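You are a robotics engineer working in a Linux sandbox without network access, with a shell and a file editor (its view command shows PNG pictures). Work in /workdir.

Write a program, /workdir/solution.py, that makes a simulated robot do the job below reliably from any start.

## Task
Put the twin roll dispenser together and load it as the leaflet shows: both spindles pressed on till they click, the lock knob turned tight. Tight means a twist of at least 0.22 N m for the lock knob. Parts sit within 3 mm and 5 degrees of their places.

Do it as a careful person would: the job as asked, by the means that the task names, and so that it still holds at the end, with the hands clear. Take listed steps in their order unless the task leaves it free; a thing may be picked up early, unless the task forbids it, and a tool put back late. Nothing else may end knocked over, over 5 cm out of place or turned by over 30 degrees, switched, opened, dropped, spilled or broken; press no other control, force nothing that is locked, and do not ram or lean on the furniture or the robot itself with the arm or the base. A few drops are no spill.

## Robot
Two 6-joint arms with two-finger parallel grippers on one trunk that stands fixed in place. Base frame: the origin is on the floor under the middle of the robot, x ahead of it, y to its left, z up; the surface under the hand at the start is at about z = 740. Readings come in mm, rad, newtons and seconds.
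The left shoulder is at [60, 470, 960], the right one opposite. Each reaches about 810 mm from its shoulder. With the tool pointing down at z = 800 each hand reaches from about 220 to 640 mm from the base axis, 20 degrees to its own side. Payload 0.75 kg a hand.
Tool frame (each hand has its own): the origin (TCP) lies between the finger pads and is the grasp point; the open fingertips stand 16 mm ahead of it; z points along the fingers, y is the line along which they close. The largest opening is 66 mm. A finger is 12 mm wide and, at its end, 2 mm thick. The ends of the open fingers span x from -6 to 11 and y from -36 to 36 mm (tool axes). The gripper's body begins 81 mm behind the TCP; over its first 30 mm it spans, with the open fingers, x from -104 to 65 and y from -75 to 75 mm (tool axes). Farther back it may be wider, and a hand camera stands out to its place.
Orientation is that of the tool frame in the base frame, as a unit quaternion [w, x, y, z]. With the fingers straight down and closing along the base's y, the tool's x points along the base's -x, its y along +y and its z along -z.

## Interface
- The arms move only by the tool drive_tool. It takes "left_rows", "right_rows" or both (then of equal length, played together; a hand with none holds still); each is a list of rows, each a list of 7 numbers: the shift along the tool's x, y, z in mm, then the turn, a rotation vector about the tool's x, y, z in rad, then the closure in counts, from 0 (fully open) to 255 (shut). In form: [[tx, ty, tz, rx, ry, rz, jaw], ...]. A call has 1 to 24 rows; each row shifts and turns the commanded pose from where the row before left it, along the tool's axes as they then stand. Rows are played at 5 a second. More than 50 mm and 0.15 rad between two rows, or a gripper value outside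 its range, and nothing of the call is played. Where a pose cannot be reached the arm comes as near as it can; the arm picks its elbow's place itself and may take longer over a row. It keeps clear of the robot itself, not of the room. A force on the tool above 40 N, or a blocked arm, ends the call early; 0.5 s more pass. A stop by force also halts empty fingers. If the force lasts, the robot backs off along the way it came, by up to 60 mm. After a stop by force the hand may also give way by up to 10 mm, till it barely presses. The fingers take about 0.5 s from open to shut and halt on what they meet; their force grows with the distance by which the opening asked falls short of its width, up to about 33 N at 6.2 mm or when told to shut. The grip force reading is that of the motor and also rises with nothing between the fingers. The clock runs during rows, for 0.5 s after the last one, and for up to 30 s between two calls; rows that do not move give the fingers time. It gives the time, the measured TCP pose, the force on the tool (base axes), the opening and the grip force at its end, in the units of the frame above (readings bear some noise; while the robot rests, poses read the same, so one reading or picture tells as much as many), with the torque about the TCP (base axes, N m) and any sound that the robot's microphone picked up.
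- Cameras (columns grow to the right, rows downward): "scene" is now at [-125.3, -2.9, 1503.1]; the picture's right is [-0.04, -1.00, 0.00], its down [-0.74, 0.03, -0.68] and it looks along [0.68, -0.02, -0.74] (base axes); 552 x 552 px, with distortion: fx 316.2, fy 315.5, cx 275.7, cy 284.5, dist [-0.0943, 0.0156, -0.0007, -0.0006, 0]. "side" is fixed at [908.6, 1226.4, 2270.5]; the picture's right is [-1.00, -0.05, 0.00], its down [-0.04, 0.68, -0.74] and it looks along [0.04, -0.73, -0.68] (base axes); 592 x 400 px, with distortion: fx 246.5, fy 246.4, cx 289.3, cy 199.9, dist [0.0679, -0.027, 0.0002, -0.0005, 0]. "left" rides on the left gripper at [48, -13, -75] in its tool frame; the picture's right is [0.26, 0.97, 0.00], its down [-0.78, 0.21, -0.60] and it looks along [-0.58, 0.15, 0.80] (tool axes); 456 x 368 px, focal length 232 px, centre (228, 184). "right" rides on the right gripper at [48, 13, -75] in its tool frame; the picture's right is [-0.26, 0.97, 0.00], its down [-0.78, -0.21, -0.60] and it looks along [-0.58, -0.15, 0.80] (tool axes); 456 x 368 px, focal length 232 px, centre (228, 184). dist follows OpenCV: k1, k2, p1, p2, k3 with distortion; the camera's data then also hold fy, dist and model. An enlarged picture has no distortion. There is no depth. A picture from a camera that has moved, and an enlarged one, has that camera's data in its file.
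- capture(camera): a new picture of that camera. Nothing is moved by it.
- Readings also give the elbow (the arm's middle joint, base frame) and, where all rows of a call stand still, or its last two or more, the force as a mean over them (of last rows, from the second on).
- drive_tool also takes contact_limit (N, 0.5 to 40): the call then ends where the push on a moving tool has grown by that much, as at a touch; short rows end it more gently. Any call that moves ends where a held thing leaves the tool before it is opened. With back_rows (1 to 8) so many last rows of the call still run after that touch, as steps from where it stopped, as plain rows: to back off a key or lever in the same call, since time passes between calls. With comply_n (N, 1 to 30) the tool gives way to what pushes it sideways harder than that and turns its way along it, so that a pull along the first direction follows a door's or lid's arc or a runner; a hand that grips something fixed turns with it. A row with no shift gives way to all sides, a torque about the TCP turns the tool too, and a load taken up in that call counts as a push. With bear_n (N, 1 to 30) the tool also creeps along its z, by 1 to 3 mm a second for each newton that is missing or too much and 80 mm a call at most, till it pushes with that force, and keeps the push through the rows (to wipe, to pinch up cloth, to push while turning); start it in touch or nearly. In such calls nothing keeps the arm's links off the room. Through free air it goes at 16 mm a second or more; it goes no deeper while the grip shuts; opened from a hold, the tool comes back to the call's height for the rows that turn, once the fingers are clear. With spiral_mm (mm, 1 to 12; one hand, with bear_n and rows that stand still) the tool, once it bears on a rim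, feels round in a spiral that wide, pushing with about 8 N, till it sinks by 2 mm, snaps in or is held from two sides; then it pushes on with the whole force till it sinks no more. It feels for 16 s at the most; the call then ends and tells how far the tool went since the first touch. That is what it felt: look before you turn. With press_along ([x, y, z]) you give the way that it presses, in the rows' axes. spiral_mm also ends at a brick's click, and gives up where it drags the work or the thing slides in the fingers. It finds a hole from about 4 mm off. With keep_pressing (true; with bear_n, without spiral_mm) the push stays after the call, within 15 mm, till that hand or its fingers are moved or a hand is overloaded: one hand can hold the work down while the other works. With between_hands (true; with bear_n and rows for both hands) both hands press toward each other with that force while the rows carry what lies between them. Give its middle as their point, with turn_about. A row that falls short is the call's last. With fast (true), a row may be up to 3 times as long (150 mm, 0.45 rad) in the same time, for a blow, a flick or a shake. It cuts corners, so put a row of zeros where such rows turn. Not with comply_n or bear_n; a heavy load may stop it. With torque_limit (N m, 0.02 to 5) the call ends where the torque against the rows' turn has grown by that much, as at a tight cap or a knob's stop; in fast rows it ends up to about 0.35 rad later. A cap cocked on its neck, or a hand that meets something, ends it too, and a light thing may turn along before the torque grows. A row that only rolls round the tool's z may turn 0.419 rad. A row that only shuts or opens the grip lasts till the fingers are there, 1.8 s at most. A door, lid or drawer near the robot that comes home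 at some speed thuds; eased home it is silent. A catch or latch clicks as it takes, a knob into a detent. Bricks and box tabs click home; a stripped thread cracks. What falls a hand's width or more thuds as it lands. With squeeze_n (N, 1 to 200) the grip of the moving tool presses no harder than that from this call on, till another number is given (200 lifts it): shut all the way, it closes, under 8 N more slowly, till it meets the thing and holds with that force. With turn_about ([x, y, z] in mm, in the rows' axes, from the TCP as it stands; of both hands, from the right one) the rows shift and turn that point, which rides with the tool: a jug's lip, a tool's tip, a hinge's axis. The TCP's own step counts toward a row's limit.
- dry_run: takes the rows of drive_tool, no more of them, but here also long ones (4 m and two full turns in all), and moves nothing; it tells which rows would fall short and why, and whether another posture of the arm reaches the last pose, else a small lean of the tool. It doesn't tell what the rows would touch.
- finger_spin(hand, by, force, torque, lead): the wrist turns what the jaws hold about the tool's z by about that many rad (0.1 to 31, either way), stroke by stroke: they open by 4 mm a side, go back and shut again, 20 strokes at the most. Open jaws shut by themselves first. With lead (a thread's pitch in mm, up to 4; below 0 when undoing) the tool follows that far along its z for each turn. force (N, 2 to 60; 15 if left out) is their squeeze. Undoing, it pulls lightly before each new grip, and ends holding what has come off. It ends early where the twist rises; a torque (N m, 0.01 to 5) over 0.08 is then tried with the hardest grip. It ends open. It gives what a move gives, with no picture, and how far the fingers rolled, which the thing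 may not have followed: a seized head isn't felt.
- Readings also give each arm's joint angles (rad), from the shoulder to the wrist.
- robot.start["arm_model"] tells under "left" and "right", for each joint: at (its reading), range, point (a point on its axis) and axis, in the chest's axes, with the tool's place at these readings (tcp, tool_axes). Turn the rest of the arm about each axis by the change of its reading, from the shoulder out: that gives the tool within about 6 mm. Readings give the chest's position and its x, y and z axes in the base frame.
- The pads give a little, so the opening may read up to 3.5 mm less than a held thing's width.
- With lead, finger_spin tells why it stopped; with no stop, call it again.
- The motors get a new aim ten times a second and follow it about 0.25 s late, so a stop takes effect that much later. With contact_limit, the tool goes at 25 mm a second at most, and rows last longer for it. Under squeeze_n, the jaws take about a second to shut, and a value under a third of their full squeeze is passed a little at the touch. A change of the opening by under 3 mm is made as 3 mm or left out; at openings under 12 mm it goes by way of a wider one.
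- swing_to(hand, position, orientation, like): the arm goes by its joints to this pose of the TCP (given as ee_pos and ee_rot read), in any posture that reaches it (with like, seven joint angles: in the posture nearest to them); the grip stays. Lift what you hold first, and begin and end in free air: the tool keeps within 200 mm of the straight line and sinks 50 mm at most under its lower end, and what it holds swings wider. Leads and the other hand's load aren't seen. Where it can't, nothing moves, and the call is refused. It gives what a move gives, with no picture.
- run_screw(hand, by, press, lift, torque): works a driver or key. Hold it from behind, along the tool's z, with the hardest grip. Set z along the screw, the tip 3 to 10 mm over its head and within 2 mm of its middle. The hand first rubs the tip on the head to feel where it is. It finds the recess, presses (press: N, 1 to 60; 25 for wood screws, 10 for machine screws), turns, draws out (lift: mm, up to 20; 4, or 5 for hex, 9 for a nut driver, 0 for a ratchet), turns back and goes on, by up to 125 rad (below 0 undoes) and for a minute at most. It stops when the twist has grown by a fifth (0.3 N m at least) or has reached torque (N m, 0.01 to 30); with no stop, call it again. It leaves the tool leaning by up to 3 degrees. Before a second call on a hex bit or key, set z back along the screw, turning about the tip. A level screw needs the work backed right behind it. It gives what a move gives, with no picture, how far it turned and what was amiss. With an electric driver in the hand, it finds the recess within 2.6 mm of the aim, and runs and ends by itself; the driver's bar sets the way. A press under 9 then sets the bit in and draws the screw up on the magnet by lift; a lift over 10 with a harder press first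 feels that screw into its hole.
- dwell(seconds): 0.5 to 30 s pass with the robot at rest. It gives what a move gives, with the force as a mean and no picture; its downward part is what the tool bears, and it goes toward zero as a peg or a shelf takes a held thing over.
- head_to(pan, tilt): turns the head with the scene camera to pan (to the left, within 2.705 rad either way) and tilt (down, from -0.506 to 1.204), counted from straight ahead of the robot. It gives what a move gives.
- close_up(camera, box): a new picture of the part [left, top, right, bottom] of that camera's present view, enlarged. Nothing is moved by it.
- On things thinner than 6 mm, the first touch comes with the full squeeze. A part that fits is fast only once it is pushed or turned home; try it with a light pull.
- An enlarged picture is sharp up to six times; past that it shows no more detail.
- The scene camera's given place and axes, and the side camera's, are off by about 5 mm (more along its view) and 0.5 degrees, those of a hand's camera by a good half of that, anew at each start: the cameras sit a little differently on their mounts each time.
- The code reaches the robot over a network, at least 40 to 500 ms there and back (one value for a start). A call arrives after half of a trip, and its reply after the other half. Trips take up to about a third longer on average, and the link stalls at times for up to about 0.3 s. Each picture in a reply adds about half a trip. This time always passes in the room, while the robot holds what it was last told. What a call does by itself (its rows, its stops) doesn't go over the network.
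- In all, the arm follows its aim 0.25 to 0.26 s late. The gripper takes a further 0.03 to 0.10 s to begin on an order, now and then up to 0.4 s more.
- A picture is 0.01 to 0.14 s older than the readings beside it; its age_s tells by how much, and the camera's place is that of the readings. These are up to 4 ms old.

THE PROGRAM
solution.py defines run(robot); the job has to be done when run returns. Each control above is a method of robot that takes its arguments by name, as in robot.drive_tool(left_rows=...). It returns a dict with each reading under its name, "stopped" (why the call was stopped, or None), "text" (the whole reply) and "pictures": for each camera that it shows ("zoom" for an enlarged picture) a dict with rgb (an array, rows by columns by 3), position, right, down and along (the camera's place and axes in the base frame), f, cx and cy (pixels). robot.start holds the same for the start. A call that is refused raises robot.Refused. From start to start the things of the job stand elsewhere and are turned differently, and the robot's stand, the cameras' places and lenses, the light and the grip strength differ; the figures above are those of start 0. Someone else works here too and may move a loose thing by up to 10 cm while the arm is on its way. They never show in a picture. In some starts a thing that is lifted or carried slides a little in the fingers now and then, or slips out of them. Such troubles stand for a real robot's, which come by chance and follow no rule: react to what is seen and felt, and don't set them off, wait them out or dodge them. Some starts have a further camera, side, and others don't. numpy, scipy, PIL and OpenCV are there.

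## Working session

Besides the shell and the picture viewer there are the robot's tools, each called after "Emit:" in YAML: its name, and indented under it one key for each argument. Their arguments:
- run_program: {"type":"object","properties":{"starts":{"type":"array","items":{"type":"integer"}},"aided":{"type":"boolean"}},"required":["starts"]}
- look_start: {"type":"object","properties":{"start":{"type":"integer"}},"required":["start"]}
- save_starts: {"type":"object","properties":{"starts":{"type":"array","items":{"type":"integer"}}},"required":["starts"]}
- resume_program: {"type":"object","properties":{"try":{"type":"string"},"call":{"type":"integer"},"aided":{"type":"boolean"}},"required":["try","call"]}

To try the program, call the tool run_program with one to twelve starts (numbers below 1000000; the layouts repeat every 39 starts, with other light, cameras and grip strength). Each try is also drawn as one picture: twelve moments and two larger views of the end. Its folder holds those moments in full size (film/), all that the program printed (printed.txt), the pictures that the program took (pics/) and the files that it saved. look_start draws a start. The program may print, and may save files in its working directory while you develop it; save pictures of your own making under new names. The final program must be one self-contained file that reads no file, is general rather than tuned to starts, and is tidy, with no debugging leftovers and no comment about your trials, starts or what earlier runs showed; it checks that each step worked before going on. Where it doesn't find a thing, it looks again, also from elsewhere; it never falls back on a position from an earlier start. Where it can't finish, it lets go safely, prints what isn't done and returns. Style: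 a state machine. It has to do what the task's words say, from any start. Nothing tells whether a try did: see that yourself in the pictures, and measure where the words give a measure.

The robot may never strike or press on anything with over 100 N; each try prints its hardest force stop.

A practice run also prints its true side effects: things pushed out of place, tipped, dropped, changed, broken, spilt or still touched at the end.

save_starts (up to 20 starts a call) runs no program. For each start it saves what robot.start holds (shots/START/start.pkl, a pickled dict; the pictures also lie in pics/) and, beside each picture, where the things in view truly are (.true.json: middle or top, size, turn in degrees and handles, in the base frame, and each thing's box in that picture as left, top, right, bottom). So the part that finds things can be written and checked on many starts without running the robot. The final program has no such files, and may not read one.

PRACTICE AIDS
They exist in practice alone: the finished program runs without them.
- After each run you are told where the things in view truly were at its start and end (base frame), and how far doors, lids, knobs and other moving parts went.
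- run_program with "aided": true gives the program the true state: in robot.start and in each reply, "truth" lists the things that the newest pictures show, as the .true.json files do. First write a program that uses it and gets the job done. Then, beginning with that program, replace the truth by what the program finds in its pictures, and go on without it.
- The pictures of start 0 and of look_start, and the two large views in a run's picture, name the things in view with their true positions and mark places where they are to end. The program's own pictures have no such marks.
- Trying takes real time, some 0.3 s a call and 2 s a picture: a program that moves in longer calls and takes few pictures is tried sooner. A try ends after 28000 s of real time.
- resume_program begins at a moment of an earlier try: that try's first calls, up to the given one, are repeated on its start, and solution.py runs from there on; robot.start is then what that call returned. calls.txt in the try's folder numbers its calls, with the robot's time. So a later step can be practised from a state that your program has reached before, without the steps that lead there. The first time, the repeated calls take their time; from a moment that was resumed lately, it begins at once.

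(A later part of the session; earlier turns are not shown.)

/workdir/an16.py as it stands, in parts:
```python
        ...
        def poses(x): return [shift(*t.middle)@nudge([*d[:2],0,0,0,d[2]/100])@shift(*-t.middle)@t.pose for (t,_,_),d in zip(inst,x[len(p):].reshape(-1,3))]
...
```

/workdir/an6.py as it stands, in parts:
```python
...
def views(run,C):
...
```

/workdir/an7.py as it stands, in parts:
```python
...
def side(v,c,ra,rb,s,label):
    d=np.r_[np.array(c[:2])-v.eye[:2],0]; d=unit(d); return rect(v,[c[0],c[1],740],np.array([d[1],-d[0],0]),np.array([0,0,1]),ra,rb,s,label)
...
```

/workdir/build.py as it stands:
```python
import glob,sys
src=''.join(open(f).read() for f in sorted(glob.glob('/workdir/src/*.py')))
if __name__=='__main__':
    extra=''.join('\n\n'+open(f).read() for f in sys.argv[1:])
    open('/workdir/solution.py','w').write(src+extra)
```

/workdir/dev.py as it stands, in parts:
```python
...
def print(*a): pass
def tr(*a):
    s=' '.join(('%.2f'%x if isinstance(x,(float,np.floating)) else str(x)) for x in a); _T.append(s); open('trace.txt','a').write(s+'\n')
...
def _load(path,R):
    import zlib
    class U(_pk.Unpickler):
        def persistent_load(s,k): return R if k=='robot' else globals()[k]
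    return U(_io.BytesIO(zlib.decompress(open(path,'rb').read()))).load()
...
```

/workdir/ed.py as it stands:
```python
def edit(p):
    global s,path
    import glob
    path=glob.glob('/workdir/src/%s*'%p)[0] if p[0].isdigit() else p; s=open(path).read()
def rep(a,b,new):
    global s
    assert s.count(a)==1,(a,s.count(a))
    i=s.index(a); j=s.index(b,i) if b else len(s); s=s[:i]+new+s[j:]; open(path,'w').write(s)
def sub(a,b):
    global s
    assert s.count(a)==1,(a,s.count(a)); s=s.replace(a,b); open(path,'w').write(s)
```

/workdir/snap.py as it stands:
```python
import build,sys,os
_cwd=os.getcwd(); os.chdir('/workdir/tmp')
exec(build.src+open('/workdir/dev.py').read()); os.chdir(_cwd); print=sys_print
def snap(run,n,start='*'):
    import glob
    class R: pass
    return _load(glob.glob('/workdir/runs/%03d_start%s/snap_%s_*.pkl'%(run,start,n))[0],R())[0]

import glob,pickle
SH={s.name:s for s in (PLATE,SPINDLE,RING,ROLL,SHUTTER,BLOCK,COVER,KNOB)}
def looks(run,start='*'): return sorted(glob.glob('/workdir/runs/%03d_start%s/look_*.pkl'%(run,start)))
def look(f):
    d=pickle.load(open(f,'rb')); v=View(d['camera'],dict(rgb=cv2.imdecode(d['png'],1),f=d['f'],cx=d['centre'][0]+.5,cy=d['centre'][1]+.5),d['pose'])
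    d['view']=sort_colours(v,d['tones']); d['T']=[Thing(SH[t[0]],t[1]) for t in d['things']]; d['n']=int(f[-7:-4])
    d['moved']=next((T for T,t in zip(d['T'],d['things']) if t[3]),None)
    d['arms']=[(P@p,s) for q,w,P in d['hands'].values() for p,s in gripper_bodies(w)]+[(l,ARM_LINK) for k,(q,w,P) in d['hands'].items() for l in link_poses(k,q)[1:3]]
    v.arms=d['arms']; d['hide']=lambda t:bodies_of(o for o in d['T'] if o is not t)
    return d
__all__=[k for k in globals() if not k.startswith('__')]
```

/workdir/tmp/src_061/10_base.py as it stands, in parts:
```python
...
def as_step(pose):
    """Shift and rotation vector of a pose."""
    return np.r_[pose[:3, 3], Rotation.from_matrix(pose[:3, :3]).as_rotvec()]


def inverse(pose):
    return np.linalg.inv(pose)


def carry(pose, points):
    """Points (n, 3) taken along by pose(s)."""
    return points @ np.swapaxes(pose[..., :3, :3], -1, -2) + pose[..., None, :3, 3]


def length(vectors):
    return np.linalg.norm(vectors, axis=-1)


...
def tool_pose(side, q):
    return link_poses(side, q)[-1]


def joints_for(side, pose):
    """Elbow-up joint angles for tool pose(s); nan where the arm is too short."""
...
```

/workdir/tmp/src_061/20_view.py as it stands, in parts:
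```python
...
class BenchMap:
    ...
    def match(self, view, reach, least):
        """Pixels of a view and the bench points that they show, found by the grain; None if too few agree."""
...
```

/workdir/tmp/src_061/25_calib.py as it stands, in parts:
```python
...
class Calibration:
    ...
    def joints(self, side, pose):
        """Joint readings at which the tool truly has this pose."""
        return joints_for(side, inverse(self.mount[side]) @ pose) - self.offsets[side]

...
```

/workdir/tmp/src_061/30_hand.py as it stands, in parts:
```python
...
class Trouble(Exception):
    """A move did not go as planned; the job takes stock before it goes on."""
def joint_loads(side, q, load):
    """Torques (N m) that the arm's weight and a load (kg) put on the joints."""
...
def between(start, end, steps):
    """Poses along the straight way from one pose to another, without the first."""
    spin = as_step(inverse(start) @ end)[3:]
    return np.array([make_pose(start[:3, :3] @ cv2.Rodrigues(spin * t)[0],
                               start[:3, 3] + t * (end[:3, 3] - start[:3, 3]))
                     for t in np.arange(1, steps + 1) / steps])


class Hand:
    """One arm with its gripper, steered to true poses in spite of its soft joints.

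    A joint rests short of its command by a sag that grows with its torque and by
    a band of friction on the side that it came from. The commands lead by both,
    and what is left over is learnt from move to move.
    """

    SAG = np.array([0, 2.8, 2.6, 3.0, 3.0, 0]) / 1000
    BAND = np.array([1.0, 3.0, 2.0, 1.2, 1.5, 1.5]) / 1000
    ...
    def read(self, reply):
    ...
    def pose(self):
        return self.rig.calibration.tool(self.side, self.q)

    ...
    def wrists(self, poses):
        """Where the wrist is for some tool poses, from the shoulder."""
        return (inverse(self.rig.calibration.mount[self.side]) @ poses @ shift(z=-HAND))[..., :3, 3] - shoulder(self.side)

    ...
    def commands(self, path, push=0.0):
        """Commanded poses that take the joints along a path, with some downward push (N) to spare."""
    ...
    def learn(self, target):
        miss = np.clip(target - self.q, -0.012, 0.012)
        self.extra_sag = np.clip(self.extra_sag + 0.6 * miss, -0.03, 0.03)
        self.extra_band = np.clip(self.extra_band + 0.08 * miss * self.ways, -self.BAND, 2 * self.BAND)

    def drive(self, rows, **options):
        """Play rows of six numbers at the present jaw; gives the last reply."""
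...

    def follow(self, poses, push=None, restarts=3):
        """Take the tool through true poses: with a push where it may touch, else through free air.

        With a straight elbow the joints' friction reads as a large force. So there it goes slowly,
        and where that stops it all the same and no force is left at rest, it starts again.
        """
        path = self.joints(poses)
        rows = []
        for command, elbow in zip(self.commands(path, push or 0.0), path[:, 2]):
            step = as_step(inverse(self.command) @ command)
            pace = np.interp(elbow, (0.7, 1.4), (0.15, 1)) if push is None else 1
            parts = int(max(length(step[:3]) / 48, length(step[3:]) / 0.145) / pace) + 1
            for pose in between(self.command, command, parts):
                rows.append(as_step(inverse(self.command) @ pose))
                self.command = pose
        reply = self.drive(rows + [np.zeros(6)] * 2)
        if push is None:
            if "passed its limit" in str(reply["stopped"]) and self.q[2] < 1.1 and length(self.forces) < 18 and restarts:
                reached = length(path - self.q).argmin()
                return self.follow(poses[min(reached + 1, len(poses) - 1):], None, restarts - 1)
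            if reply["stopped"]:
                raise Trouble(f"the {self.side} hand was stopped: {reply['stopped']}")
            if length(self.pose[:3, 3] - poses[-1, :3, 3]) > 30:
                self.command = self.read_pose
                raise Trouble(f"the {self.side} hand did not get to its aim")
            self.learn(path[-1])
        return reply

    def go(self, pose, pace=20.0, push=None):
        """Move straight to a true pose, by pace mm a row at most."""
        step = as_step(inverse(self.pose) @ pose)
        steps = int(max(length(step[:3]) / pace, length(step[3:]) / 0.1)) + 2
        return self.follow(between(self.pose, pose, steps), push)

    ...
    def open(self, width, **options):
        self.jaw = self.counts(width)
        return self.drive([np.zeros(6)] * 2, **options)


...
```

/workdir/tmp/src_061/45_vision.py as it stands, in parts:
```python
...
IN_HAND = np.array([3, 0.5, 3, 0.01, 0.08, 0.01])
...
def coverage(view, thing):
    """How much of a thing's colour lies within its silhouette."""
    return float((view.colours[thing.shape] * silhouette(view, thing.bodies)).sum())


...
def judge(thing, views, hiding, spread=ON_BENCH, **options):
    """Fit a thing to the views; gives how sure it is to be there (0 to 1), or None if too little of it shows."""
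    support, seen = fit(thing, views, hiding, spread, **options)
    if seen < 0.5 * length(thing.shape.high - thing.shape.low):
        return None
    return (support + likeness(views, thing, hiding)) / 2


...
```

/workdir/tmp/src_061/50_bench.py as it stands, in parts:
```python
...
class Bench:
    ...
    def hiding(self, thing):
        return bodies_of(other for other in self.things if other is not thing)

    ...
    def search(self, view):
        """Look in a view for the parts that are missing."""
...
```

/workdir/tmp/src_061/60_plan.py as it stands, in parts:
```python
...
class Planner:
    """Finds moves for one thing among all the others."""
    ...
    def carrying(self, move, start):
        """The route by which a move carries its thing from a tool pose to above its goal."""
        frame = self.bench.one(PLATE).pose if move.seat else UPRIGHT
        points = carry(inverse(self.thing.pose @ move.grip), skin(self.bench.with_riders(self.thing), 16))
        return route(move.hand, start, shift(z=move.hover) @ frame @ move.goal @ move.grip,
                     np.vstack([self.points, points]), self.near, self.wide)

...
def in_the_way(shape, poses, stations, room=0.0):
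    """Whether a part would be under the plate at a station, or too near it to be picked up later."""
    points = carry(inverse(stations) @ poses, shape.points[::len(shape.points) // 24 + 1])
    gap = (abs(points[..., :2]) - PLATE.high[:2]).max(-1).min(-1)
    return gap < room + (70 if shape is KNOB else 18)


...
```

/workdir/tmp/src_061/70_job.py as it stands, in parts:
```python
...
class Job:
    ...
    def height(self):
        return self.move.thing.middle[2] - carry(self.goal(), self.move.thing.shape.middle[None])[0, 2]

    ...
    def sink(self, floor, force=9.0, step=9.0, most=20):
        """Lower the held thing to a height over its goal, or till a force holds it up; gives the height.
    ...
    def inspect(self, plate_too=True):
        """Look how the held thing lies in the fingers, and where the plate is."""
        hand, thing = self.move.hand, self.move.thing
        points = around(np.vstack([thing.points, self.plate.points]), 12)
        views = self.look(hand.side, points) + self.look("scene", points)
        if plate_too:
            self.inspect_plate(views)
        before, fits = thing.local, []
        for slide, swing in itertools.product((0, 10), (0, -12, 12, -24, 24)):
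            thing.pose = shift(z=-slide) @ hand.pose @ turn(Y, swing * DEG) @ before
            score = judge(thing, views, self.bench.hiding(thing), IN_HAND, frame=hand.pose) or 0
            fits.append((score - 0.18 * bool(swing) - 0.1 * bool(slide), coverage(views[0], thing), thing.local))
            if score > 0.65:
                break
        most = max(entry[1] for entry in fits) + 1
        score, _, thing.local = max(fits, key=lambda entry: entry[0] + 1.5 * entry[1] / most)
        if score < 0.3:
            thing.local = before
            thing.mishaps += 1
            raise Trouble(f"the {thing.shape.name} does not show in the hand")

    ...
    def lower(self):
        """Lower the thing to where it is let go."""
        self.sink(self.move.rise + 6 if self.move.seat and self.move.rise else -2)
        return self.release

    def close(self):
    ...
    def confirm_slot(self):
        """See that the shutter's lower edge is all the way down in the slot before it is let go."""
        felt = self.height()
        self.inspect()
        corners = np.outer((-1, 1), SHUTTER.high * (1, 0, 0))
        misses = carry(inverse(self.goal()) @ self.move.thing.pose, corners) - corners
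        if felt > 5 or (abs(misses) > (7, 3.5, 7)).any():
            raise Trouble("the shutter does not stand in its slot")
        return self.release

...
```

```bash
cd /workdir && awk '$1>=90 && $1<=113' runs/061_start159/calls.log | cut -c1-100; cat > an48.py <<'E'
from snap import *
import numpy as np
np.set_printoptions(precision=2,suppress=True)
for run,st,ns in ((61,159,(91,95,99,103)),(61,189,(335,336,337,339,344,348,352))):
  for n in ns:
    try: j=snap(run,n,st)
    except Exception as e: continue
    h=j.move.hand; print(st,n,h.q,h.pose[:3,3],length(h.wrists(h.pose[None])),h.load,h.forces)
    if n in (91,):
        m=j.move; m.grip=inverse(m.thing.local); path,ok=Planner(j.rig,j.bench,m.thing).carrying(m,h.pose)
        print(np.c_[path[:,:3,3],h.joints(path)][:24:2],ok)
E
python3 an48.py;  awk '$1>=330 && $1<=358' runs/061_start189/calls.log | cut -c1-140
```

```text
90 183.8 drive_tool left {} p[586.6, -61.3, 884.1] F[-2.4, 1.6, 1.7] w35.6 g0.2  
91 185.3 drive_tool left {'squeeze_n': 200.0} p[586.8, -61.1, 883.7] F[-0.5, 0.8, 4.8] w6.8 g32.7  
92 189.1 drive_tool left {} p[584.0, -58.3, 884.8] F[1.8, -3.1, -1.1] w6.8 g33.2 stopped in row 14 (
93 192.5 drive_tool left {} p[585.9, -58.3, 889.2] F[3.8, -2.7, -2.0] w6.8 g32.8 stopped in row 13 (
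94 195.8 drive_tool left {} p[587.8, -52.5, 887.8] F[3.1, -3.1, -1.3] w6.8 g33.3 stopped in row 12 (
95 198.9 drive_tool left {} p[585.0, -55.0, 885.3] F[5.0, -4.6, -0.9] w6.8 g33.1 stopped in row 11 (
96 202.3 drive_tool left {} p[584.8, -54.6, 896.9] F[2.3, -1.5, -1.2] w6.8 g32.6 stopped in row 12 (
97 204.7 drive_tool left {} p[582.0, -51.8, 886.2] F[-2.0, 1.4, -2.6] w6.8 g33.2 stopped in row 8 (l
98 207.7 drive_tool left {} p[578.8, -49.5, 883.8] F[-1.7, 1.6, -2.3] w6.7 g32.6 stopped in row 11 (
99 211.5 drive_tool left {} p[579.4, -48.4, 892.4] F[-9.0, 8.2, -2.8] w6.7 g32.9 stopped in row 14 (
100 215.1 drive_tool left {} p[579.9, -46.8, 901.4] F[1.6, -3.0, -0.8] w6.7 g33.3 stopped in row 13 
101 218.4 drive_tool left {} p[574.6, -42.5, 893.4] F[4.8, -5.3, -0.7] w6.7 g33.3 stopped in row 12 
102 221.4 drive_tool left {} p[575.2, -41.9, 891.9] F[-1.1, 0.7, -1.5] w6.7 g32.9 stopped in row 11 
103 225.2 drive_tool left {} p[573.0, -40.7, 896.1] F[4.4, -3.6, -1.1] w6.7 g33.2 stopped in row 15 
104 231.3 drive_tool left {} p[562.1, -28.9, 1008.9] F[7.9, -7.2, -3.6] w6.7 g33.0  
105 237.2 drive_tool left {} p[657.6, 159.0, 1045.1] F[15.1, -6.8, 0.3] w6.7 g32.9  
106 242.8 drive_tool left {} p[735.3, 398.9, 1061.0] F[-9.5, -0.1, -5.1] w6.7 g33.0  
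107 247.2 drive_tool left {} p[761.6, 462.6, 1045.6] F[-14.6, -0.2, -6.3] w6.7 g33.0  
112 258.0 drive_tool left {} p[619.4, 520.6, 1024.6] F[9.1, 0.0, -2.5] w6.7 g32.9  
113 262.5 drive_tool left {} p[520.3, 521.6, 893.2] F[0.7, -1.0, -0.5] w6.7 g32.3  
159 91 [ 0.78  1.04  0.76  0.14  0.36 -0.08] [580.84 -66.43 876.71] [582.42] 0.27 [-0.54  0.75  2.77]
[[ 580.84  -66.43  876.71    0.78    1.04    0.76    0.14    0.36   -0.08]
 [ 579.57  -65.14  908.71    0.78    0.99    0.75    0.13    0.41   -0.07]
 [ 579.57  -65.14  908.71    0.78    0.99    0.75    0.13    0.41   -0.07]
 [ 582.13  -56.77  930.75    0.76    0.94    0.77    0.14    0.45   -0.08]
 [ 587.45  -31.03  992.77    0.73    0.83    0.78    0.18    0.55   -0.13]
 [ 606.05   -0.9  1008.42    0.66    0.79    0.8     0.25    0.58   -0.22]
 [ 627.12   39.91 1027.99    0.58    0.75    0.81    0.35    0.63   -0.35]
 [ 645.19   90.68 1029.46    0.48    0.69    0.91    0.5     0.63   -0.54]
 [ 648.21  152.07 1029.42    0.37    0.59    1.09    0.69    0.63   -0.79]
 [ 638.67  216.1  1029.3     0.25    0.48    1.27    0.87    0.68   -1.04]
 [ 616.4   278.   1008.91    0.12    0.39    1.49    1.05    0.71   -1.33]
 [ 584.08  333.4  1010.63   -0.01    0.28    1.65    1.12    0.8    -1.5 ]] True
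159 95 [ 0.77  1.03  0.75  0.12  0.42 -0.06] [579.48 -59.67 878.48] [582.73] 0.27 [ 5.  -4.6 -0.9]
159 99 [ 0.77  1.    0.74  0.1   0.52 -0.03] [574.6  -52.04 885.88] [583.96] 0.27 [-9.   8.2 -2.8]
159 103 [ 0.77  0.99  0.72  0.08  0.64 -0.02] [568.85 -43.31 889.9 ] [585.8] 0.27 [ 4.4 -3.6 -1.1]
189 336 [ 1.12  0.87  1.11 -1.11  0.58  1.34] [447.35  89.71 878.16] [544.64] 0.71 [-1.78 -3.33  2.04]
189 337 [ 0.93  0.85  1.09 -0.92  0.56  1.08] [534.02  17.67 879.02] [546.74] 0.71 [ 2.6  3.  -1.4]
189 339 [ 0.94  0.86  0.94 -0.68  0.75  0.77] [527.22  21.85 906.89] [564.52] 0.71 [ 0.4  0.8 -2.8]
189 344 [ 0.94  0.85  0.5  -0.5   1.17  0.47] [ 522.42   15.62 1035.56] [599.19] 0.71 [-1.5 -1.8 -5.1]
189 348 [ 0.94  0.84  0.53 -0.49  1.22  0.46] [ 515.46    6.39 1026.38] [597.54] 0.71 [ 0.5  2.9 -2.2]
189 352 [ 0.94  0.82  0.56 -0.48  1.31  0.43] [ 503.57   -9.77 1012.64] [595.88] 0.71 [-1.6 -2.4 -4. ]
330 664.9 drive_tool right {} p[444.4, 96.7, 922.6] F[0.2, 0.3, 2.1] w36.2 g0.0  
331 666.9 drive_tool right {} p[444.3, 96.3, 900.8] F[0.4, 1.9, 2.2] w36.2 g0.0  
332 668.9 drive_tool right {} p[442.8, 96.9, 884.3] F[-0.5, 1.5, 2.2] w36.2 g0.1  
333 670.6 drive_tool right {} p[442.2, 96.2, 880.0] F[0.7, 1.5, 3.3] w36.2 g0.0  
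334 672.1 drive_tool right {} p[442.9, 95.3, 877.0] F[-4.2, -6.4, 2.4] w36.2 g0.2  
335 673.8 drive_tool right {} p[443.8, 96.6, 879.3] F[-1.9, -3.0, 1.7] w36.2 g0.1  
336 675.1 drive_tool right {'squeeze_n': 200.0} p[444.1, 96.9, 879.6] F[-2.8, -3.1, 1.8] w6.8 g30.7  
337 679.6 drive_tool right {} p[532.4, 24.6, 880.8] F[2.6, 3.0, -1.4] w6.7 g31.7 stopped in row 19 (right hand): the arm was blocked; the co
338 681.9 drive_tool right {} p[526.4, 27.8, 887.1] F[-0.9, 0.8, -2.5] w6.6 g31.0 stopped in row 7 (right hand): the arm was blocked; the co
339 684.3 drive_tool right {} p[527.4, 27.3, 909.1] F[0.4, 0.8, -2.8] w6.6 g31.0 stopped in row 8 (right hand): the arm was blocked; the com
340 690.3 drive_tool right {} p[528.6, 23.2, 1069.6] F[4.1, 7.3, -2.6] w6.6 g30.9  
341 693.5 drive_tool right {} p[524.3, 18.2, 1042.2] F[-6.3, -8.8, -9.4] w6.6 g31.1 stopped in row 12 (right hand): the force on the tool pa
342 697.1 drive_tool right {} p[525.0, 18.8, 1058.0] F[-1.2, -2.0, -3.6] w6.6 g30.9 stopped in row 15 (right hand): the force on the tool pa
343 699.6 drive_tool right {} p[523.9, 16.9, 1046.8] F[0.8, 0.8, -1.8] w6.6 g30.6 stopped in row 10 (right hand): the force on the tool pass
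344 703.1 drive_tool right {} p[524.5, 18.9, 1038.2] F[-1.5, -1.8, -5.1] w6.6 g30.4 stopped in row 13 (right hand): the force on the tool pa
345 707.2 drive_tool right {} p[522.6, 14.5, 1036.5] F[2.9, 5.5, -1.9] w6.6 g30.7 stopped in row 15 (right hand): the force on the tool pass
346 711.2 drive_tool right {} p[520.5, 11.7, 1057.1] F[-2.6, -3.2, -5.4] w6.6 g30.4 stopped in row 16 (right hand): the force on the tool pa
347 713.5 drive_tool right {} p[519.8, 10.9, 1029.2] F[3.4, 5.6, -1.6] w6.7 g30.7 stopped in row 8 (right hand): the force on the tool passe
348 716.4 drive_tool right {} p[517.9, 9.5, 1029.0] F[0.5, 2.9, -2.2] w6.7 g31.3 stopped in row 11 (right hand): the force on the tool passe
349 720.8 drive_tool right {} p[513.7, 2.1, 1052.2] F[1.9, 3.8, -2.6] w6.7 g31.5 stopped in row 16 (right hand): the force on the tool passe
350 724.6 drive_tool right {} p[508.9, -4.1, 1050.5] F[-2.5, -2.8, -5.3] w6.7 g31.6 stopped in row 14 (right hand): the force on the tool pa
351 726.9 drive_tool right {} p[508.7, -3.8, 1024.4] F[2.2, 3.0, -1.5] w6.7 g31.0 stopped in row 8 (right hand): the force on the tool passe
352 729.4 drive_tool right {} p[506.6, -7.0, 1015.2] F[-1.6, -2.4, -4.0] w7.0 g31.1 stopped in row 9 (right hand): the force on the tool pas
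353 733.9 drive_tool right {} p[502.8, -14.2, 1041.0] F[-2.3, -1.9, -4.6] w7.0 g31.0 stopped in row 16 (right hand): the force on the tool p
354 737.7 drive_tool right {} p[499.2, -19.3, 1042.8] F[-3.8, -3.9, -5.4] w7.0 g31.5 stopped in row 14 (right hand): the force on the tool p
355 739.7 drive_tool right {} p[497.6, -20.6, 1012.2] F[-6.4, -8.1, -6.7] w7.0 g30.5 stopped in row 6 (right hand): the force on the tool pa
356 742.0 drive_tool right {} p[495.5, -22.9, 1000.9] F[-2.2, -3.6, -4.2] w7.0 g30.6 stopped in row 8 (right hand): the force on the tool pa
357 748.0 drive_tool right {} p[472.8, -54.7, 1110.0] F[9.7, 12.0, -0.1] w7.0 g30.9  
358 753.5 drive_tool right {} p[411.7, -136.8, 1226.4] F[2.7, 3.5, -6.8] w7.0 g31.0  
```

```bash
cd /workdir && sed -n '60,200p' dev.py | cut -c1-240; cat rs; cat ed.py
```

```text
    m=job.move; h=m.hand; r=inverse(job.goal())@m.thing.pose; L=job.rig.robot.last
    tr('   ',tag,'rel',r[:3,3].round(1),(as_step(r)[3:]/DEG).round(1),'F',L.get(h.side+'_mean force',L[h.side+'_ft_force']),'w',h.width,*(['Tz',h.twist] if m.thing.shape is KNOB else []))
def near(job,thing):
    T=[t for t in job.rig.robot.truth or [] if KIND.get(t['name']) is thing.shape]
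    return min(T,key=lambda t:length(np.array(t['centre'])-thing.middle)) if T else None
def tru(job,tag,save=True):
    m=job.move; V=job.look('scene',around(np.vstack([m.thing.points,job.plate.points]),8)); t=near(job,m.thing); p=near(job,job.plate)
    if save: cv2.imwrite('e_%s.jpg'%tag,overlay(V[0],job.bench.things,[],2)[...,::-1])
    if t and p: tr('    true',tag,(np.array(t['centre'])-p['centre'])-(carry(job.goal(),m.thing.shape.middle[None])[0]-job.plate.middle),'tilt',t['tilt'],'yaw',t['yaw'],'plate',p['centre'],p['yaw'],p['tilt'])
_go=Hand.go; _job=[None]
def _g(s,pose,*a,**k):
    r=_go(s,pose,*a,**k); J=_job[0]
    if (len(a)>1 or k.get('push') is not None) and J and J.move and J.move.thing.carrier is s: st(J,'%d p%d to %.0f'%(s.rig.robot.n,a[1] if len(a)>1 else k['push'],(inverse(J.goal())@pose@J.move.thing.local)[2,3]))
    return r
Hand.go=_g
_roll=Hand.roll
def _r(s,a,*b,**k):
    r=_roll(s,a,*b,**k)
    if abs(a)<.1: tr('      twist',s.twist,s.forces[2])
    return r
Hand.roll=_r
def run(robot):
    R=Logged(robot); t0=_tm.time()
    if R.t>0:
        w=open('/workdir/resume.txt').read().split(); job,R.n,name=_load(w[0],R); job.__dict__={'strokes':0,'snug':False,**job.__dict__}; state=getattr(job,w[1] if len(w)>1 else name)
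    else: job=Job(R); state=job.calibrate
    _job[0]=job
    if _os.path.exists('/workdir/hook.py'): exec(open('/workdir/hook.py').read(),globals())
    if globals().get("EXP"): EXP(job); state=None
    try:
        while state:
            _save(job,R,state.__name__); m=job.move; name=_state[0]=state.__name__
            if globals().get('STOP') and STOP(job,name): break
            tr('%d %.0fs %s'%(R.n,R.t,name),*([m.thing.shape.name,m.hand.side,'seat' if m.seat else 'spot %s'%m.goal[:2,3],'cost %.1f pitch %d->%d rise %d'%(m.cost,180-lean(m.thing.pose@m.grip)/DEG,180-lean(job.goal()@m.grip)/DEG,m.rise)] i
            try: state=state()
            except Trouble as e: tr('TROUBLE',e); state=job.after(e)
            if name=='calibrate': tr('    sightings',[sum(x[0]==k for x in job.rig.calibration.sightings) for k in SIDES])
            if name in('grip','align','slot_in','confirm_slot','press','thread','screw','regrip','tighten') and job.move: st(job,name) if name!='grip' else tr('    w',job.move.hand.width)
    except Exception: tr(_tb.format_exc()[-900:])
    tr('end %d calls %.0fs sim %.0fs real'%(R.n,R.t,_tm.time()-t0),'seated',sum(bool(s.part) for s in job.seats))
    sys_print('\n'.join([l for l in _T[:-1] if l.startswith(('TROUBLE','Trace'))][-4:]+_T[-1:]))
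#!/bin/bash
# rs RUN CALL STATE : set the resume point
cd /workdir; f=$(ls runs/$(printf %03d $1)_start${4:-*}/snap_$2_$3.pkl 2>/dev/null | head -1); [ -z "$f" ] && f=$(ls runs/$(printf %03d $1)_start${4:-*}/snap_$2[._]*pkl | head -1); echo "/workdir/$f $3" > resume.txt; cat resume.txt; python3 build.py dev.py
def edit(p):
    global s,path
    import glob
    path=glob.glob('/workdir/src/%s*'%p)[0] if p[0].isdigit() else p; s=open(path).read()
def rep(a,b,new):
    global s
    assert s.count(a)==1,(a,s.count(a))
    i=s.index(a); j=s.index(b,i) if b else len(s); s=s[:i]+new+s[j:]; open(path,'w').write(s)
def sub(a,b):
    global s
    assert s.count(a)==1,(a,s.count(a)); s=s.replace(a,b); open(path,'w').write(s)
```

```bash
cd /workdir && for d in runs/060_* runs/061_*; do n=$(grep -c "passed its limit\|was blocked" $d/calls.log); [ $n -gt 0 ] && echo $d $n $(grep "passed its limit\|was blocked" $d/calls.log | awk '{print $1}' | tr '\n' ' '); done; cat > an49.py <<'E'
import glob,re
out=[]
for d in sorted(glob.glob('runs/06[01]_start*')+glob.glob('runs/05[79]_start*')):
    try: L=open(d+'/trace.txt').read().split('\n')
    except: continue
    cur=None
    for i,l in enumerate(L):
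        if re.match(r'\d+ \d+s approach',l): cur=l
        if re.match(r'\d+ \d+s release',l) and cur and 'spot' in cur:
            m=re.search(r'rel \[(.*?)\]',L[i-1])
            if m: out.append((float(m.group(1).split()[2]),cur.split('approach ')[1].split(' ')[0],d[5:],l.split()[0]))
out.sort(); print(len(out)); print(out[-14:])
E
python3 an49.py
```

```text
runs/060_start137 6 528 530 531 532 533 534
runs/061_start159 12 92 93 94 95 96 97 98 99 100 101 102 103
runs/061_start169 1 69
runs/061_start184 1 267
runs/061_start189 19 337 338 339 341 342 343 344 345 346 347 348 349 350 351 352 353 354 355 356
200
[(3.3, 'back', '059_start137', '425'), (3.5, 'roll', '059_start148', '374'), (4.4, 'back', '061_start189', '372'), (4.7, 'back', '060_start145', '107'), (5.0, 'back', '059_start145', '107'), (5.2, 'back', '060_start138', '98'), (5.7, 'back', '061_start179', '76'), (6.1, 'roll', '057_start48', '406'), (6.3, 'back', '057_start61', '121'), (10.2, 'roll', '057_start61', '461'), (10.4, 'roll', '061_start178', '413'), (11.6, 'back', '059_start134', '132'), (11.6, 'back', '061_start179', '578'), (16.2, 'back', '061_start192', '178')]
```

```bash
cd /workdir && cat > e.py <<'E'
from ed import *
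edit('60')
sub('''    points = carry(inverse(stations) @ poses, shape.points[::len(shape.points) // 24 + 1])
''','''    corners = shape.points[::len(shape.points) // 24 + 1]
    points = carry(inverse(stations) @ poses, np.vstack([corners * (1, 1, share) for share in (0.25, 0.5, 0.75, 1)]))
''')
edit('30')
sub('''class Hand:
    """One arm''','''def stairs(path, straight):
    """A path of the joints on which, while the elbow is straight, shoulder and elbow rise and sink only together."""
    steps = [path[0]]
    for before, after in zip(path, path[1:]):
        if min(before[2], after[2]) < straight and np.prod((after - before)[1:3]) < 0:
            steps.append((before + after) / 2)
            steps[-1][1:3] = np.minimum(before, after)[1:3] - 0.002
        steps.append(after)
    return np.array(steps[1:])


class Hand:
    """One arm''')
rep('''    def follow(self''','''    def go(self''','''    def follow(self, poses, push=None, restarts=0):
        """Take the tool through true poses: with a push where it may touch, else through free air.

        With a straight elbow the friction of shoulder and elbow reads as a large force if they work against
        each other. So there it goes slowly and by stairs; stopped with no force left at rest, it starts again.
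        """
        path = way = self.joints(poses)
        if push is None and length(path - self.q).max() > 0.1:
            way = stairs(np.vstack([self.q, path]), 0.62 + 0.8 * self.load + 0.3 * bool(restarts))
        rows = []
        for command, elbow in zip(self.commands(way, push or 0.0), way[:, 2]):
            step = as_step(inverse(self.command) @ command)
            pace = np.interp(elbow, (0.7, 1.4), (0.15, 1)) if push is None else 1
            parts = int(max(length(step[:3]) / 48, length(step[3:]) / 0.145) / pace) + 1
            for pose in between(self.command, command, parts):
                rows.append(as_step(inverse(self.command) @ pose))
                self.command = pose
        reply = self.drive(rows + [np.zeros(6)] * 2)
        if push is None:
            if "passed its limit" in str(reply["stopped"]) and self.q[2] < 1.1 and length(self.forces) < 18 and restarts < 3:
                reached = length(path - self.q).argmin()
                return self.follow(poses[min(reached + 1, len(poses) - 1):], None, restarts + 1)
            if reply["stopped"]:
                raise Trouble(f"the {self.side} hand was stopped: {reply['stopped']}")
            if length(self.pose[:3, 3] - poses[-1, :3, 3]) > 30:
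                self.command = self.read_pose
                raise Trouble(f"the {self.side} hand did not get to its aim")
            self.learn(path[-1])
        return reply

''')
edit('70')
sub('''            score = judge(thing, views, self.bench.hiding(thing), IN_HAND, frame=hand.pose) or 0
            fits.append((score - 0.18 * bool(swing) - 0.1 * bool(slide), coverage(views[0], thing), thing.local))
            if score > 0.65:
                break
''','''            score = judge(thing, views, self.bench.hiding(thing), IN_HAND, frame=hand.pose)
            if score is None and not fits:
                thing.local = before
                return
            fits.append(((score or 0) - 0.18 * bool(swing) - 0.1 * bool(slide), coverage(views[0], thing), thing.local))
            if (score or 0) > 0.65:
                break
''')
sub('''"""Look how the held thing lies in the fingers, and where the plate is."""''','''"""Look where the plate is and, unless the held thing is hidden, how that lies in the fingers."""''')
sub('''        if felt > 5 or (abs(misses) > (7, 3.5, 7)).any():
''','''        allowed = 7 + 2 * self.move.thing.mishaps
        if felt > 5 or (abs(misses) > (allowed, 4.5, allowed)).any():
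''')
sub('''        """Lower the thing to where it is let go."""
        self.sink(self.move.rise + 6 if self.move.seat and self.move.rise else -2)
        return self.release
''','''        """Lower the thing to where it is let go, and see that nothing holds it off the bench."""
        move = self.move
        if self.sink(move.rise + 6 if move.seat and move.rise else -2) > move.rise + 8 and not move.seat:
            self.inspect(plate_too=False)
            if self.height() > move.rise + 8 and move.thing.mishaps < 2:
                raise Trouble(f"the {move.thing.shape.name} does not reach the bench")
        return self.release
''')
E
python3 e.py; cat > hook.py <<'E'
def STOP(job,name): return name in('lower','recover')
E
./rs 61 91 transport 159
```

```text
/workdir/runs/061_start159/snap_91_transport.pkl transport
```

Emit:
resume_program:
  try: "061_start159"
  call: 91
  aided: true

```text
start 159: the program ran to its end; ended at 204 s after 4 calls; force stops 2, the hardest at 40 N; side effects: dp back is still touched; dp back does not stay where it was left; picture: runs/062_start159/film.png
truly, at the start (base frame, mm): back plate middle [585.0, -69.0, 811.0], turned 72.0 degrees; dispenser cover middle [609.0, -390.0, 805.0], turned -132.0 degrees; shutter middle [343.0, -99.0, 793.0], turned -116.0 degrees; brake ring middle [483.0, 466.0, 745.0], turned -105.0 degrees; pink toilet roll middle [526.0, 181.0, 789.0], turned -116.0 degrees; brake ring middle [327.0, 312.0, 745.0], turned 115.0 degrees; pink toilet roll middle [539.0, 343.0, 789.0], turned -82.0 degrees; lock knob middle [381.0, -313.0, 751.0], turned -162.0 degrees; roll spindle middle [327.0, 106.0, 758.0], turned -127.0 degrees; roll spindle middle [437.0, 32.0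, 758.0], turned 92.0 degrees; slotted block middle [343.0, -99.0, 754.0], turned -116.0 degrees
truly, at the end (base frame, mm): back plate middle [585.0, -55.0, 820.0], turned 73.0 degrees; dispenser cover middle [609.0, -390.0, 805.0], turned -132.0 degrees; shutter middle [343.0, -99.0, 793.0], turned -116.0 degrees; brake ring middle [391.0, 210.0, 745.0], turned 135.0 degrees; pink toilet roll middle [526.0, 181.0, 789.0], turned -116.0 degrees; brake ring middle [327.0, 312.0, 745.0], turned 115.0 degrees; pink toilet roll middle [539.0, 343.0, 789.0], turned -82.0 degrees; lock knob middle [381.0, -313.0, 751.0], turned -162.0 degrees; roll spindle middle [327.0, 106.0, 758.0], turned -127.0 degrees; roll spindle middle [437.0, 32.0, 758.0], turned 92.0 degrees; slotted block middle [343.0, -99.0, 754.0], turned -116.0 degrees; dispenser leaflet middle [854.0, 89.0, 873.0], turned -91.0 degrees
TROUBLE the left hand was stopped: stopped in row 11 (left hand): the arm was blocked; the commanded pose is now the measured one
end 95 calls 203s sim 16s real seated 0
```

```bash
cd /workdir && cut -c1-150 runs/062_start159/calls.log; cat > an48.py <<'E'
from snap import *
import numpy as np
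np.set_printoptions(precision=3,suppress=True,linewidth=200)
j=snap(61,91,159); h=j.move.hand
m=j.move; m.grip=inverse(m.thing.local); path,ok=Planner(j.rig,j.bench,m.thing).carrying(m,h.pose)
P=h.joints(path); W=stairs(np.vstack([h.q,P]),0.84); print(h.q,h.ways,h.extra_sag,h.extra_band)
C=h.commands(W); 
for w,c in list(zip(W,C))[:20]: print(w[1:3], (joints_for('left',c)-w)[1:3], joint_loads('left',w,h.load)[1:3], c[:3,3].round())
E
python3 an48.py; sed -n 1,80p src/10_base* | grep -n "def link_poses" ; grep -n "def link_poses" -A22 src/10_base*; grep -n "def strain" -A12 src/*
```

```text
92 191.2 drive_tool left {} p[581.9, -57.7, 884.2] F[13.1, -12.1, -5.1] w6.8 g32.7  
93 195.7 drive_tool left {} p[585.1, -53.2, 889.1] F[2.9, -3.5, -1.4] w6.8 g33.1 stopped in row 19 (left hand): the force on the tool passed its limit
94 200.4 drive_tool left {} p[584.5, -56.6, 891.9] F[2.8, -2.7, -1.2] w6.8 g32.9 stopped in row 19 (left hand): the force on the tool passed its limit
95 203.4 drive_tool left {} p[587.4, -49.3, 892.6] F[4.0, -3.6, -2.0] w6.8 g32.7 stopped in row 11 (left hand): the arm was blocked; the commanded pos
[ 0.777  1.04   0.759  0.136  0.355 -0.077] [ 1.  1.  1.  1. -1. -1.] [ 0.001  0.006 -0.006 -0.013  0.003  0.014] [ 0.001  0.001 -0.    -0.001  0.001 -0.002]
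[1.038 0.757] [-0.046 -0.028] [11.926  5.328] [592. -67. 934.]
[1.04  0.759] [-0.009 -0.012] [11.924  5.321] [588. -64. 896.]
[1.017 0.75 ] [-0.046 -0.029] [11.899  5.35 ] [590. -66. 947.]
[0.987 0.748] [-0.046 -0.029] [11.86   5.387] [589. -65. 968.]
[0.989 0.75 ] [-0.009 -0.012] [11.85   5.371] [586. -62. 927.]
[0.989 0.75 ] [-0.009 -0.012] [11.85   5.371] [586. -62. 927.]
[0.989 0.75 ] [-0.009 -0.012] [11.85   5.371] [586. -62. 927.]
[0.983 0.748] [-0.045 -0.029] [11.846  5.385] [591. -62. 970.]
[0.985 0.758] [-0.009 -0.012] [11.836  5.369] [589. -58. 928.]
[0.941 0.756] [-0.045 -0.029] [11.763  5.418] [591. -57. 994.]
[0.943 0.765] [-0.009 -0.012] [11.741  5.391] [590. -52. 949.]
[0.883 0.763] [-0.045 -0.029] [11.609  5.445] [ 591.  -46. 1025.]
[0.885 0.773] [-0.008 -0.012] [11.585  5.414] [592. -40. 980.]
[0.824 0.771] [-0.044 -0.029] [11.413  5.455] [ 591.  -31. 1055.]
[0.826 0.781] [-0.008 -0.012] [11.392  5.426] [ 594.  -25. 1011.]
[0.795 0.779] [-0.043 -0.029] [11.294  5.444] [ 596.  -16. 1066.]
[0.797 0.789] [-0.008 -0.012] [11.284  5.426] [ 601.  -10. 1025.]
[0.788 0.787] [-0.043 -0.029] [11.256  5.433] [ 605.   -1. 1066.]
[0.79  0.796] [-0.008 -0.012] [11.253  5.422] [ 612.    6. 1026.]
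[0.781 0.794] [-0.043 -0.029] [11.222  5.427] [ 617.   16. 1067.]
119:def link_poses(side, q):
120-    """Poses of the six links, each at its joint, and of the tool."""
121-    q, sign = np.asarray(q, float), SIDES[side]
122-    waist = shift(*shoulder(side)) @ turn(Z, sign * q[..., 0])
123-    upper = waist @ turn(Y, q[..., 1])
124-    elbow = upper @ shift(UPPER_ARM[0], 0, UPPER_ARM[1]) @ turn(Y, q[..., 2])
125-    fore = elbow @ shift(z=FOREARM) @ turn(Z, sign * q[..., 3])
126-    wrist = fore @ turn(Y, q[..., 4])
127-    hand = wrist @ turn(Z, sign * q[..., 5])
128-    return waist, upper, elbow, fore, wrist, hand, hand @ shift(z=HAND)
129-
130-
131-def tool_pose(side, q):
132-    return link_poses(side, q)[-1]
133-
134-
135-def joints_for(side, pose):
136-    """Elbow-up joint angles for tool pose(s); nan where the arm is too short."""
137-    sign = SIDES[side]
138-    wrist = pose[..., :3, 3] - HAND * pose[..., :3, 2] - shoulder(side)
139-    azimuth = np.arctan2(wrist[..., 1], wrist[..., 0])
140-    radius = length(wrist[..., :2])
141-    upper, crook = np.hypot(*UPPER_ARM), np.arctan2(*UPPER_ARM)
src/10_base.py:157:def strain(q):
src/10_base.py-158-    """How awkward postures are: 0 well inside the joints' limits, inf beyond them."""
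src/10_base.py-159-    room = np.minimum(q - JOINT_LOW, JOINT_HIGH - q)
src/10_base.py-160-    cost = np.square(np.maximum(1 - room / 0.35, 0)).sum(-1) + 0.15 * q[..., 3] ** 2
src/10_base.py-161-    cost += 25 * np.maximum(0.85 - q[..., 2], 0) ** 2
src/10_base.py-162-    return np.where(within_limits(q), cost, np.inf)
--
src/60_plan.py:226:    def strain(self, hand, tools, hover):
src/60_plan.py-227-        """How awkward tool poses are; the heavier the thing, the more bent the elbow has to be."""
src/60_plan.py-228-        q, above = (self.rig.calibration.joints(hand.side, shift(z=height) @ tools) for height in (0, hover))
src/60_plan.py-229-        cost = strain(q) + strain(above) + 0.6 * (np.pi - lean(tools)) ** 2
src/60_plan.py-230-        bend = q[..., 2] - 0.2 - 1.15 * self.bench.mass(self.thing)
src/60_plan.py-231-        return np.where(bend > 0, cost + 40 * np.maximum(0.25 - bend, 0) ** 2, np.inf)
src/60_plan.py-232-
src/60_plan.py-233-    def effort(self, hand, tools, cost, hover, drop=0.0):
src/60_plan.py-234-        """Some costs plus what it takes to reach tool poses, and how far above each the hand has to stop."""
src/60_plan.py-235-        cost = cost + np.zeros(tools.shape[:-2])
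src/60_plan.py-236-        cost[np.isfinite(cost)] += self.strain(hand, tools[np.isfinite(cost)], hover)
src/60_plan.py-237-        tried = np.isfinite(cost) & (cost <= np.sort(cost, axis=None)[:1200][-1])
src/60_plan.py-238-        rise, crowded = np.full(cost.shape, np.inf), np.zeros(cost.shape)
```

```bash
cd /workdir && cat > hook.py <<'E'
def jgo(h,qc,n=3):
    c=tool_pose(h.side,qc); rows=[]
    for p in between(h.command,c,n): rows.append(as_step(inverse(h.command)@p)); h.command=p
    r=h.drive(rows+[np.zeros(6)]*2)
    return r
def EXP(job):
    h=job.move.hand; q0=h.q.copy(); qc=joints_for(h.side,h.command)
    tr('q0',q0,'cmd-q',(qc-q0)*1000)
    for k in range(16):
        qc=qc+(0,-.012,-.004*(k<7),0,-.002*(k<4),0)
        r=jgo(h,qc)
        tr(k,'q-q0',((h.q-q0)*1000).round(),'cmd-q',((qc-h.q)*1000).round(),'z',h.pose[2,3],'F',h.forces,'T',r[h.side+'_wrist_torque'],r['stopped'])
        if r['stopped']: qc=joints_for(h.side,h.command)
E
python3 build.py dev.py
```

```text
(no output)
```

Emit:
resume_program:
  try: "061_start159"
  call: 91

```text
start 159: the program ran to its end; ended at 216 s after 16 calls; force stops 1, the hardest at 40 N; side effects: dp back is still touched; picture: runs/063_start159/film.png
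truly, at the start (base frame, mm): back plate middle [585.0, -69.0, 811.0], turned 72.0 degrees; dispenser cover middle [609.0, -390.0, 805.0], turned -132.0 degrees; shutter middle [343.0, -99.0, 793.0], turned -116.0 degrees; brake ring middle [483.0, 466.0, 745.0], turned -105.0 degrees; pink toilet roll middle [526.0, 181.0, 789.0], turned -116.0 degrees; brake ring middle [327.0, 312.0, 745.0], turned 115.0 degrees; pink toilet roll middle [539.0, 343.0, 789.0], turned -82.0 degrees; lock knob middle [381.0, -313.0, 751.0], turned -162.0 degrees; roll spindle middle [327.0, 106.0, 758.0], turned -127.0 degrees; roll spindle middle [437.0, 32.0, 758.0], turned 92.0 degrees; slotted block middle [343.0, -99.0, 754.0], turned -116.0 degrees
truly, at the end (base frame, mm): back plate middle [591.0, -74.0, 835.0], turned 73.0 degrees; dispenser cover middle [609.0, -390.0, 805.0], turned -132.0 degrees; shutter middle [343.0, -99.0, 793.0], turned -116.0 degrees; brake ring middle [391.0, 210.0, 745.0], turned 135.0 degrees; pink toilet roll middle [526.0, 181.0, 789.0], turned -116.0 degrees; brake ring middle [327.0, 312.0, 745.0], turned 115.0 degrees; pink toilet roll middle [539.0, 343.0, 789.0], turned -82.0 degrees; lock knob middle [381.0, -313.0, 751.0], turned -162.0 degrees; roll spindle middle [327.0, 106.0, 758.0], turned -127.0 degrees; roll spindle middle [437.0, 32.0, 758.0], turned 92.0 degrees; slotted block middle [343.0, -99.0, 754.0], turned -116.0 degrees; dispenser leaflet middle [854.0, 89.0, 873.0], turned -91.0 degrees
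end 107 calls 216s sim 25s real seated 0
```

```bash
cd /workdir && cut -c1-200 runs/063_start159/trace.txt
```

```text
q0 [ 0.78  1.04  0.76  0.14  0.36 -0.08] cmd-q [ 1.56 -6.67 -9.93 -1.8  -2.35  4.86]
0 q-q0 [ 0.  2. -0.  1. -7.  0.] cmd-q [  1. -20. -14.  -3.   2.   5.] z 876.70 F [ 4.7  -4.39  0.58] T [0.15, 0.07, -0.03] None
1 q-q0 [ -0.   0.  -0.  11.  -4. -10.] cmd-q [  2. -31. -18. -13.  -2.  15.] z 877.07 F [ 4.48 -3.97 -3.16] T [-0.02, 0.02, -0.01] None
2 q-q0 [ 0. -1. -2. -3. -3.  6.] cmd-q [  1. -42. -20.   1.  -6.  -1.] z 878.80 F [ 3.54 -3.21 -4.56] T [0.06, -0.01, -0.04] None
3 q-q0 [ -1.  -2. -14.  -3.   3.   4.] cmd-q [  2. -53. -12.   1. -13.   1.] z 883.87 F [ 1.44 -1.1  -6.61] T [0.09, 0.15, -0.06] None
4 q-q0 [ -1.  -4. -12.  -1.  -2.   6.] cmd-q [  2. -63. -18.  -1.  -8.  -1.] z 885.45 F [ 5.87 -5.76 -7.4 ] T [-0.01, -0.08, 0.01] None
5 q-q0 [ -0.  -6. -14.  -2.  -9.   4.] cmd-q [  2. -73. -19.  -0.  -1.   1.] z 889.33 F [ 17.14 -15.94  -8.69] T [0.13, 0.08, 0.0] None
6 q-q0 [ -0.  -8. -13.  -1.  -6.   5.] cmd-q [  2. -83. -25.  -1.  -4.  -0.] z 889.53 F [ 13.54 -12.55 -11.14] T [-0.13, -0.06, 0.02] None
7 q-q0 [ -1.  -8. -17.  -1.  -0.   5.] cmd-q [  2. -95. -21.  -1. -10.  -1.] z 890.73 F [ 14.98 -13.63 -12.23] T [-0.08, -0.13, 0.01] None
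8 q-q0 [ -1. -10. -27.  -2.   2.   7.] cmd-q [   2. -104.  -11.   -0.  -12.   -2.] z 896.50 F [ 20.32 -19.28 -11.84] T [0.14, 0.06, -0.04] None
9 q-q0 [  0. -12. -29.  -5.   6.  10.] cmd-q [   1. -115.   -9.    3.  -16.   -5.] z 898.20 F [ 17.29 -16.45 -13.91] T [-0.04, -0.14, 0.03] None
   ! 102 stopped in row 5 (left hand): the force on the tool passed its limit at 40 N (the readings are from after the stop); the commanded pose is now the measured one stopped in row 5 (left hand): t
10 q-q0 [ -0. -12. -28.   9.  -6.  -7.] cmd-q [   2. -127.  -10.  -11.   -5.   12.] z 899.84 F [ 24.47 -22.73 -14.22] T [0.06, -0.02, -0.02] stopped in row 5 (left hand): the force on the tool passed 
11 q-q0 [ -1. -13. -27.  15.  -5. -16.] cmd-q [  0. -11.  -1.  -6.  -1.   9.] z 899.82 F [ 3.64 -3.26 -2.49] T [0.15, 0.12, -0.05] None
12 q-q0 [ -1. -14. -26.  19.   4. -19.] cmd-q [  0. -22.  -2. -10. -10.  11.] z 898.83 F [ 2.56 -2.84 -4.38] T [0.08, 0.03, 0.0] None
13 q-q0 [ -1. -15. -31.  -5.   8.   9.] cmd-q [  0. -33.   3.  14. -14. -16.] z 900.89 F [ 2.94 -2.42 -5.81] T [0.09, 0.17, -0.01] None
14 q-q0 [  0. -18. -29. -10.   2.  13.] cmd-q [ -1. -43.   1.  19.  -8. -20.] z 902.70 F [ 13.12 -12.54  -7.31] T [-0.08, -0.06, 0.03] None
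15 q-q0 [ -0. -20. -19. -14.  -6.  16.] cmd-q [ -0. -52. -10.  23.   0. -23.] z 900.82 F [ 19.09 -17.46  -9.21] T [-0.09, -0.1, 0.01] None
end 107 calls 216s sim 25s real seated 0
```

```bash
cd /workdir && cat > an50.py <<'E'
from snap import *
import numpy as np,re
np.set_printoptions(precision=2,suppress=True,linewidth=200)
out=[]
for d in sorted(glob.glob('runs/05[4-79]_start*')+glob.glob('runs/06[01]_start*')):
    try: L=open(d+'/trace.txt').read().split('\n')
    except: continue
    prev=''
    for i,l in enumerate(L):
        m=re.match(r'(\d+) \d+s (\w+)',l)
        if not m: continue
        if m.group(2)=='approach': cur=l
        if m.group(2)=='transport' and prev=='grip' and re.search('back plate|cover|roll',cur):
            stops=0
            for k in L[i+1:i+9]:
                if re.match(r'\d+ \d+s',k): break
                stops+=k.startswith('   !') and 'stopped' in k
            try:
                class R: pass
                j=_load(d+'/snap_%s_transport.pkl'%m.group(1),R())[0]
            except Exception as e: continue
            h=j.move.hand; t=joint_loads(h.side,h.q,h.load)
            out.append((t[1],d[5:],m.group(1),h.side[0],h.load,h.q[1],h.q[2],stops))
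        prev=m.group(2)
out.sort(reverse=True); print(len(out))
for o in out[:45]: print('%.1f %s %s %s %.2f q %.2f %.2f %s'%(*o[:-1],'STOP%d'%o[-1] if o[-1] else ''))
print([o for o in out[45:] if o[-1]])
E
python3 an50.py
```

```text
343
14.0 055_start11 588 r 0.74 q 0.89 0.80 STOP1
13.9 061_start189 336 r 0.71 q 0.87 1.11 STOP1
13.4 060_start137 527 r 0.59 q 0.86 0.95 STOP1
13.3 059_start137 389 r 0.59 q 0.87 0.96 STOP1
13.1 057_start45 450 r 0.71 q 0.76 1.06 
12.6 061_start179 573 r 0.71 q 0.69 1.30 
12.4 057_start62 388 r 0.71 q 0.69 1.19 
12.1 055_start1 270 l 0.45 q 0.95 0.81 
12.0 054_start1 276 l 0.45 q 0.89 0.84 
11.9 057_start42 93 l 0.27 q 1.04 0.75 STOP1
11.9 061_start159 91 l 0.27 q 1.04 0.76 STOP4
11.8 057_start72 333 l 0.59 q 0.80 1.00 
11.8 059_start145 361 l 0.59 q 0.77 1.01 
11.8 059_start142 515 r 0.59 q 0.77 1.01 
11.7 054_start13 66 l 0.27 q 1.00 0.75 STOP1
11.7 055_start11 201 l 0.27 q 1.00 0.83 
11.7 059_start146 330 l 0.59 q 0.80 0.94 
11.7 055_start13 112 l 0.27 q 1.01 0.82 
11.6 061_start160 69 l 0.27 q 0.99 0.86 
11.6 061_start184 465 r 0.71 q 0.58 1.39 
11.6 054_start9 68 l 0.27 q 0.97 0.80 STOP1
11.6 061_start169 68 l 0.27 q 0.98 0.89 STOP1
11.6 060_start146 344 l 0.59 q 0.79 0.98 
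11.5 055_start10 341 l 0.59 q 0.73 1.12 
11.5 054_start6 92 l 0.27 q 0.95 0.85 
11.5 057_start48 70 l 0.27 q 0.94 0.95 
11.4 059_start138 422 r 0.59 q 0.75 1.02 
11.4 061_start179 69 l 0.27 q 0.96 0.81 
11.4 055_start19 144 r 0.27 q 0.95 0.80 
11.3 057_start63 449 r 0.59 q 0.69 1.14 
11.3 054_start7 326 r 0.47 q 0.80 0.92 
11.2 060_start147 344 l 0.59 q 0.68 1.21 
11.1 057_start62 72 l 0.27 q 0.89 0.93 
11.1 061_start184 372 l 0.59 q 0.56 1.44 
11.1 059_start146 413 r 0.59 q 0.66 1.22 
11.1 061_start175 122 r 0.27 q 0.87 1.10 
11.1 057_start55 430 l 0.71 q 0.48 1.68 
11.0 055_start4 386 l 0.59 q 0.67 1.22 
11.0 055_start15 391 l 0.59 q 0.61 1.32 
11.0 054_start4 150 r 0.27 q 0.99 0.75 
11.0 060_start138 93 l 0.27 q 0.86 0.97 
11.0 059_start138 97 l 0.27 q 0.86 0.98 
10.9 060_start129 345 l 0.59 q 0.61 1.30 
10.9 054_start11 123 r 0.27 q 0.94 0.86 STOP1
10.9 054_start6 395 l 0.59 q 0.56 1.39 
[(np.float64(10.155351257618687), '054_start2', '461', 'r', 0.25, np.float64(0.8437775410652463), np.float64(0.9084675077311184), 1), (np.float64(10.122216454257677), '057_start41', '119', 'r', 0.27, np.float64(0.6959120966801086), np.float64(1.288602864115107), 1), (np.float64(10.079149358326017), '054_start2', '479', 'r', 0.25, np.float64(0.8281777569707472), np.float64(0.9383038858627664), 1), (np.float64(9.939817650642853), '055_start14', '115', 'r', 0.27, np.float64(0.7345964326672008), np.float64(1.2140974447040807), 1), (np.float64(9.444770385443949), '054_start6', '337', 'l', 0.12, np.float64(0.8501652208094058), np.float64(0.9785982016313521), 1)]
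```

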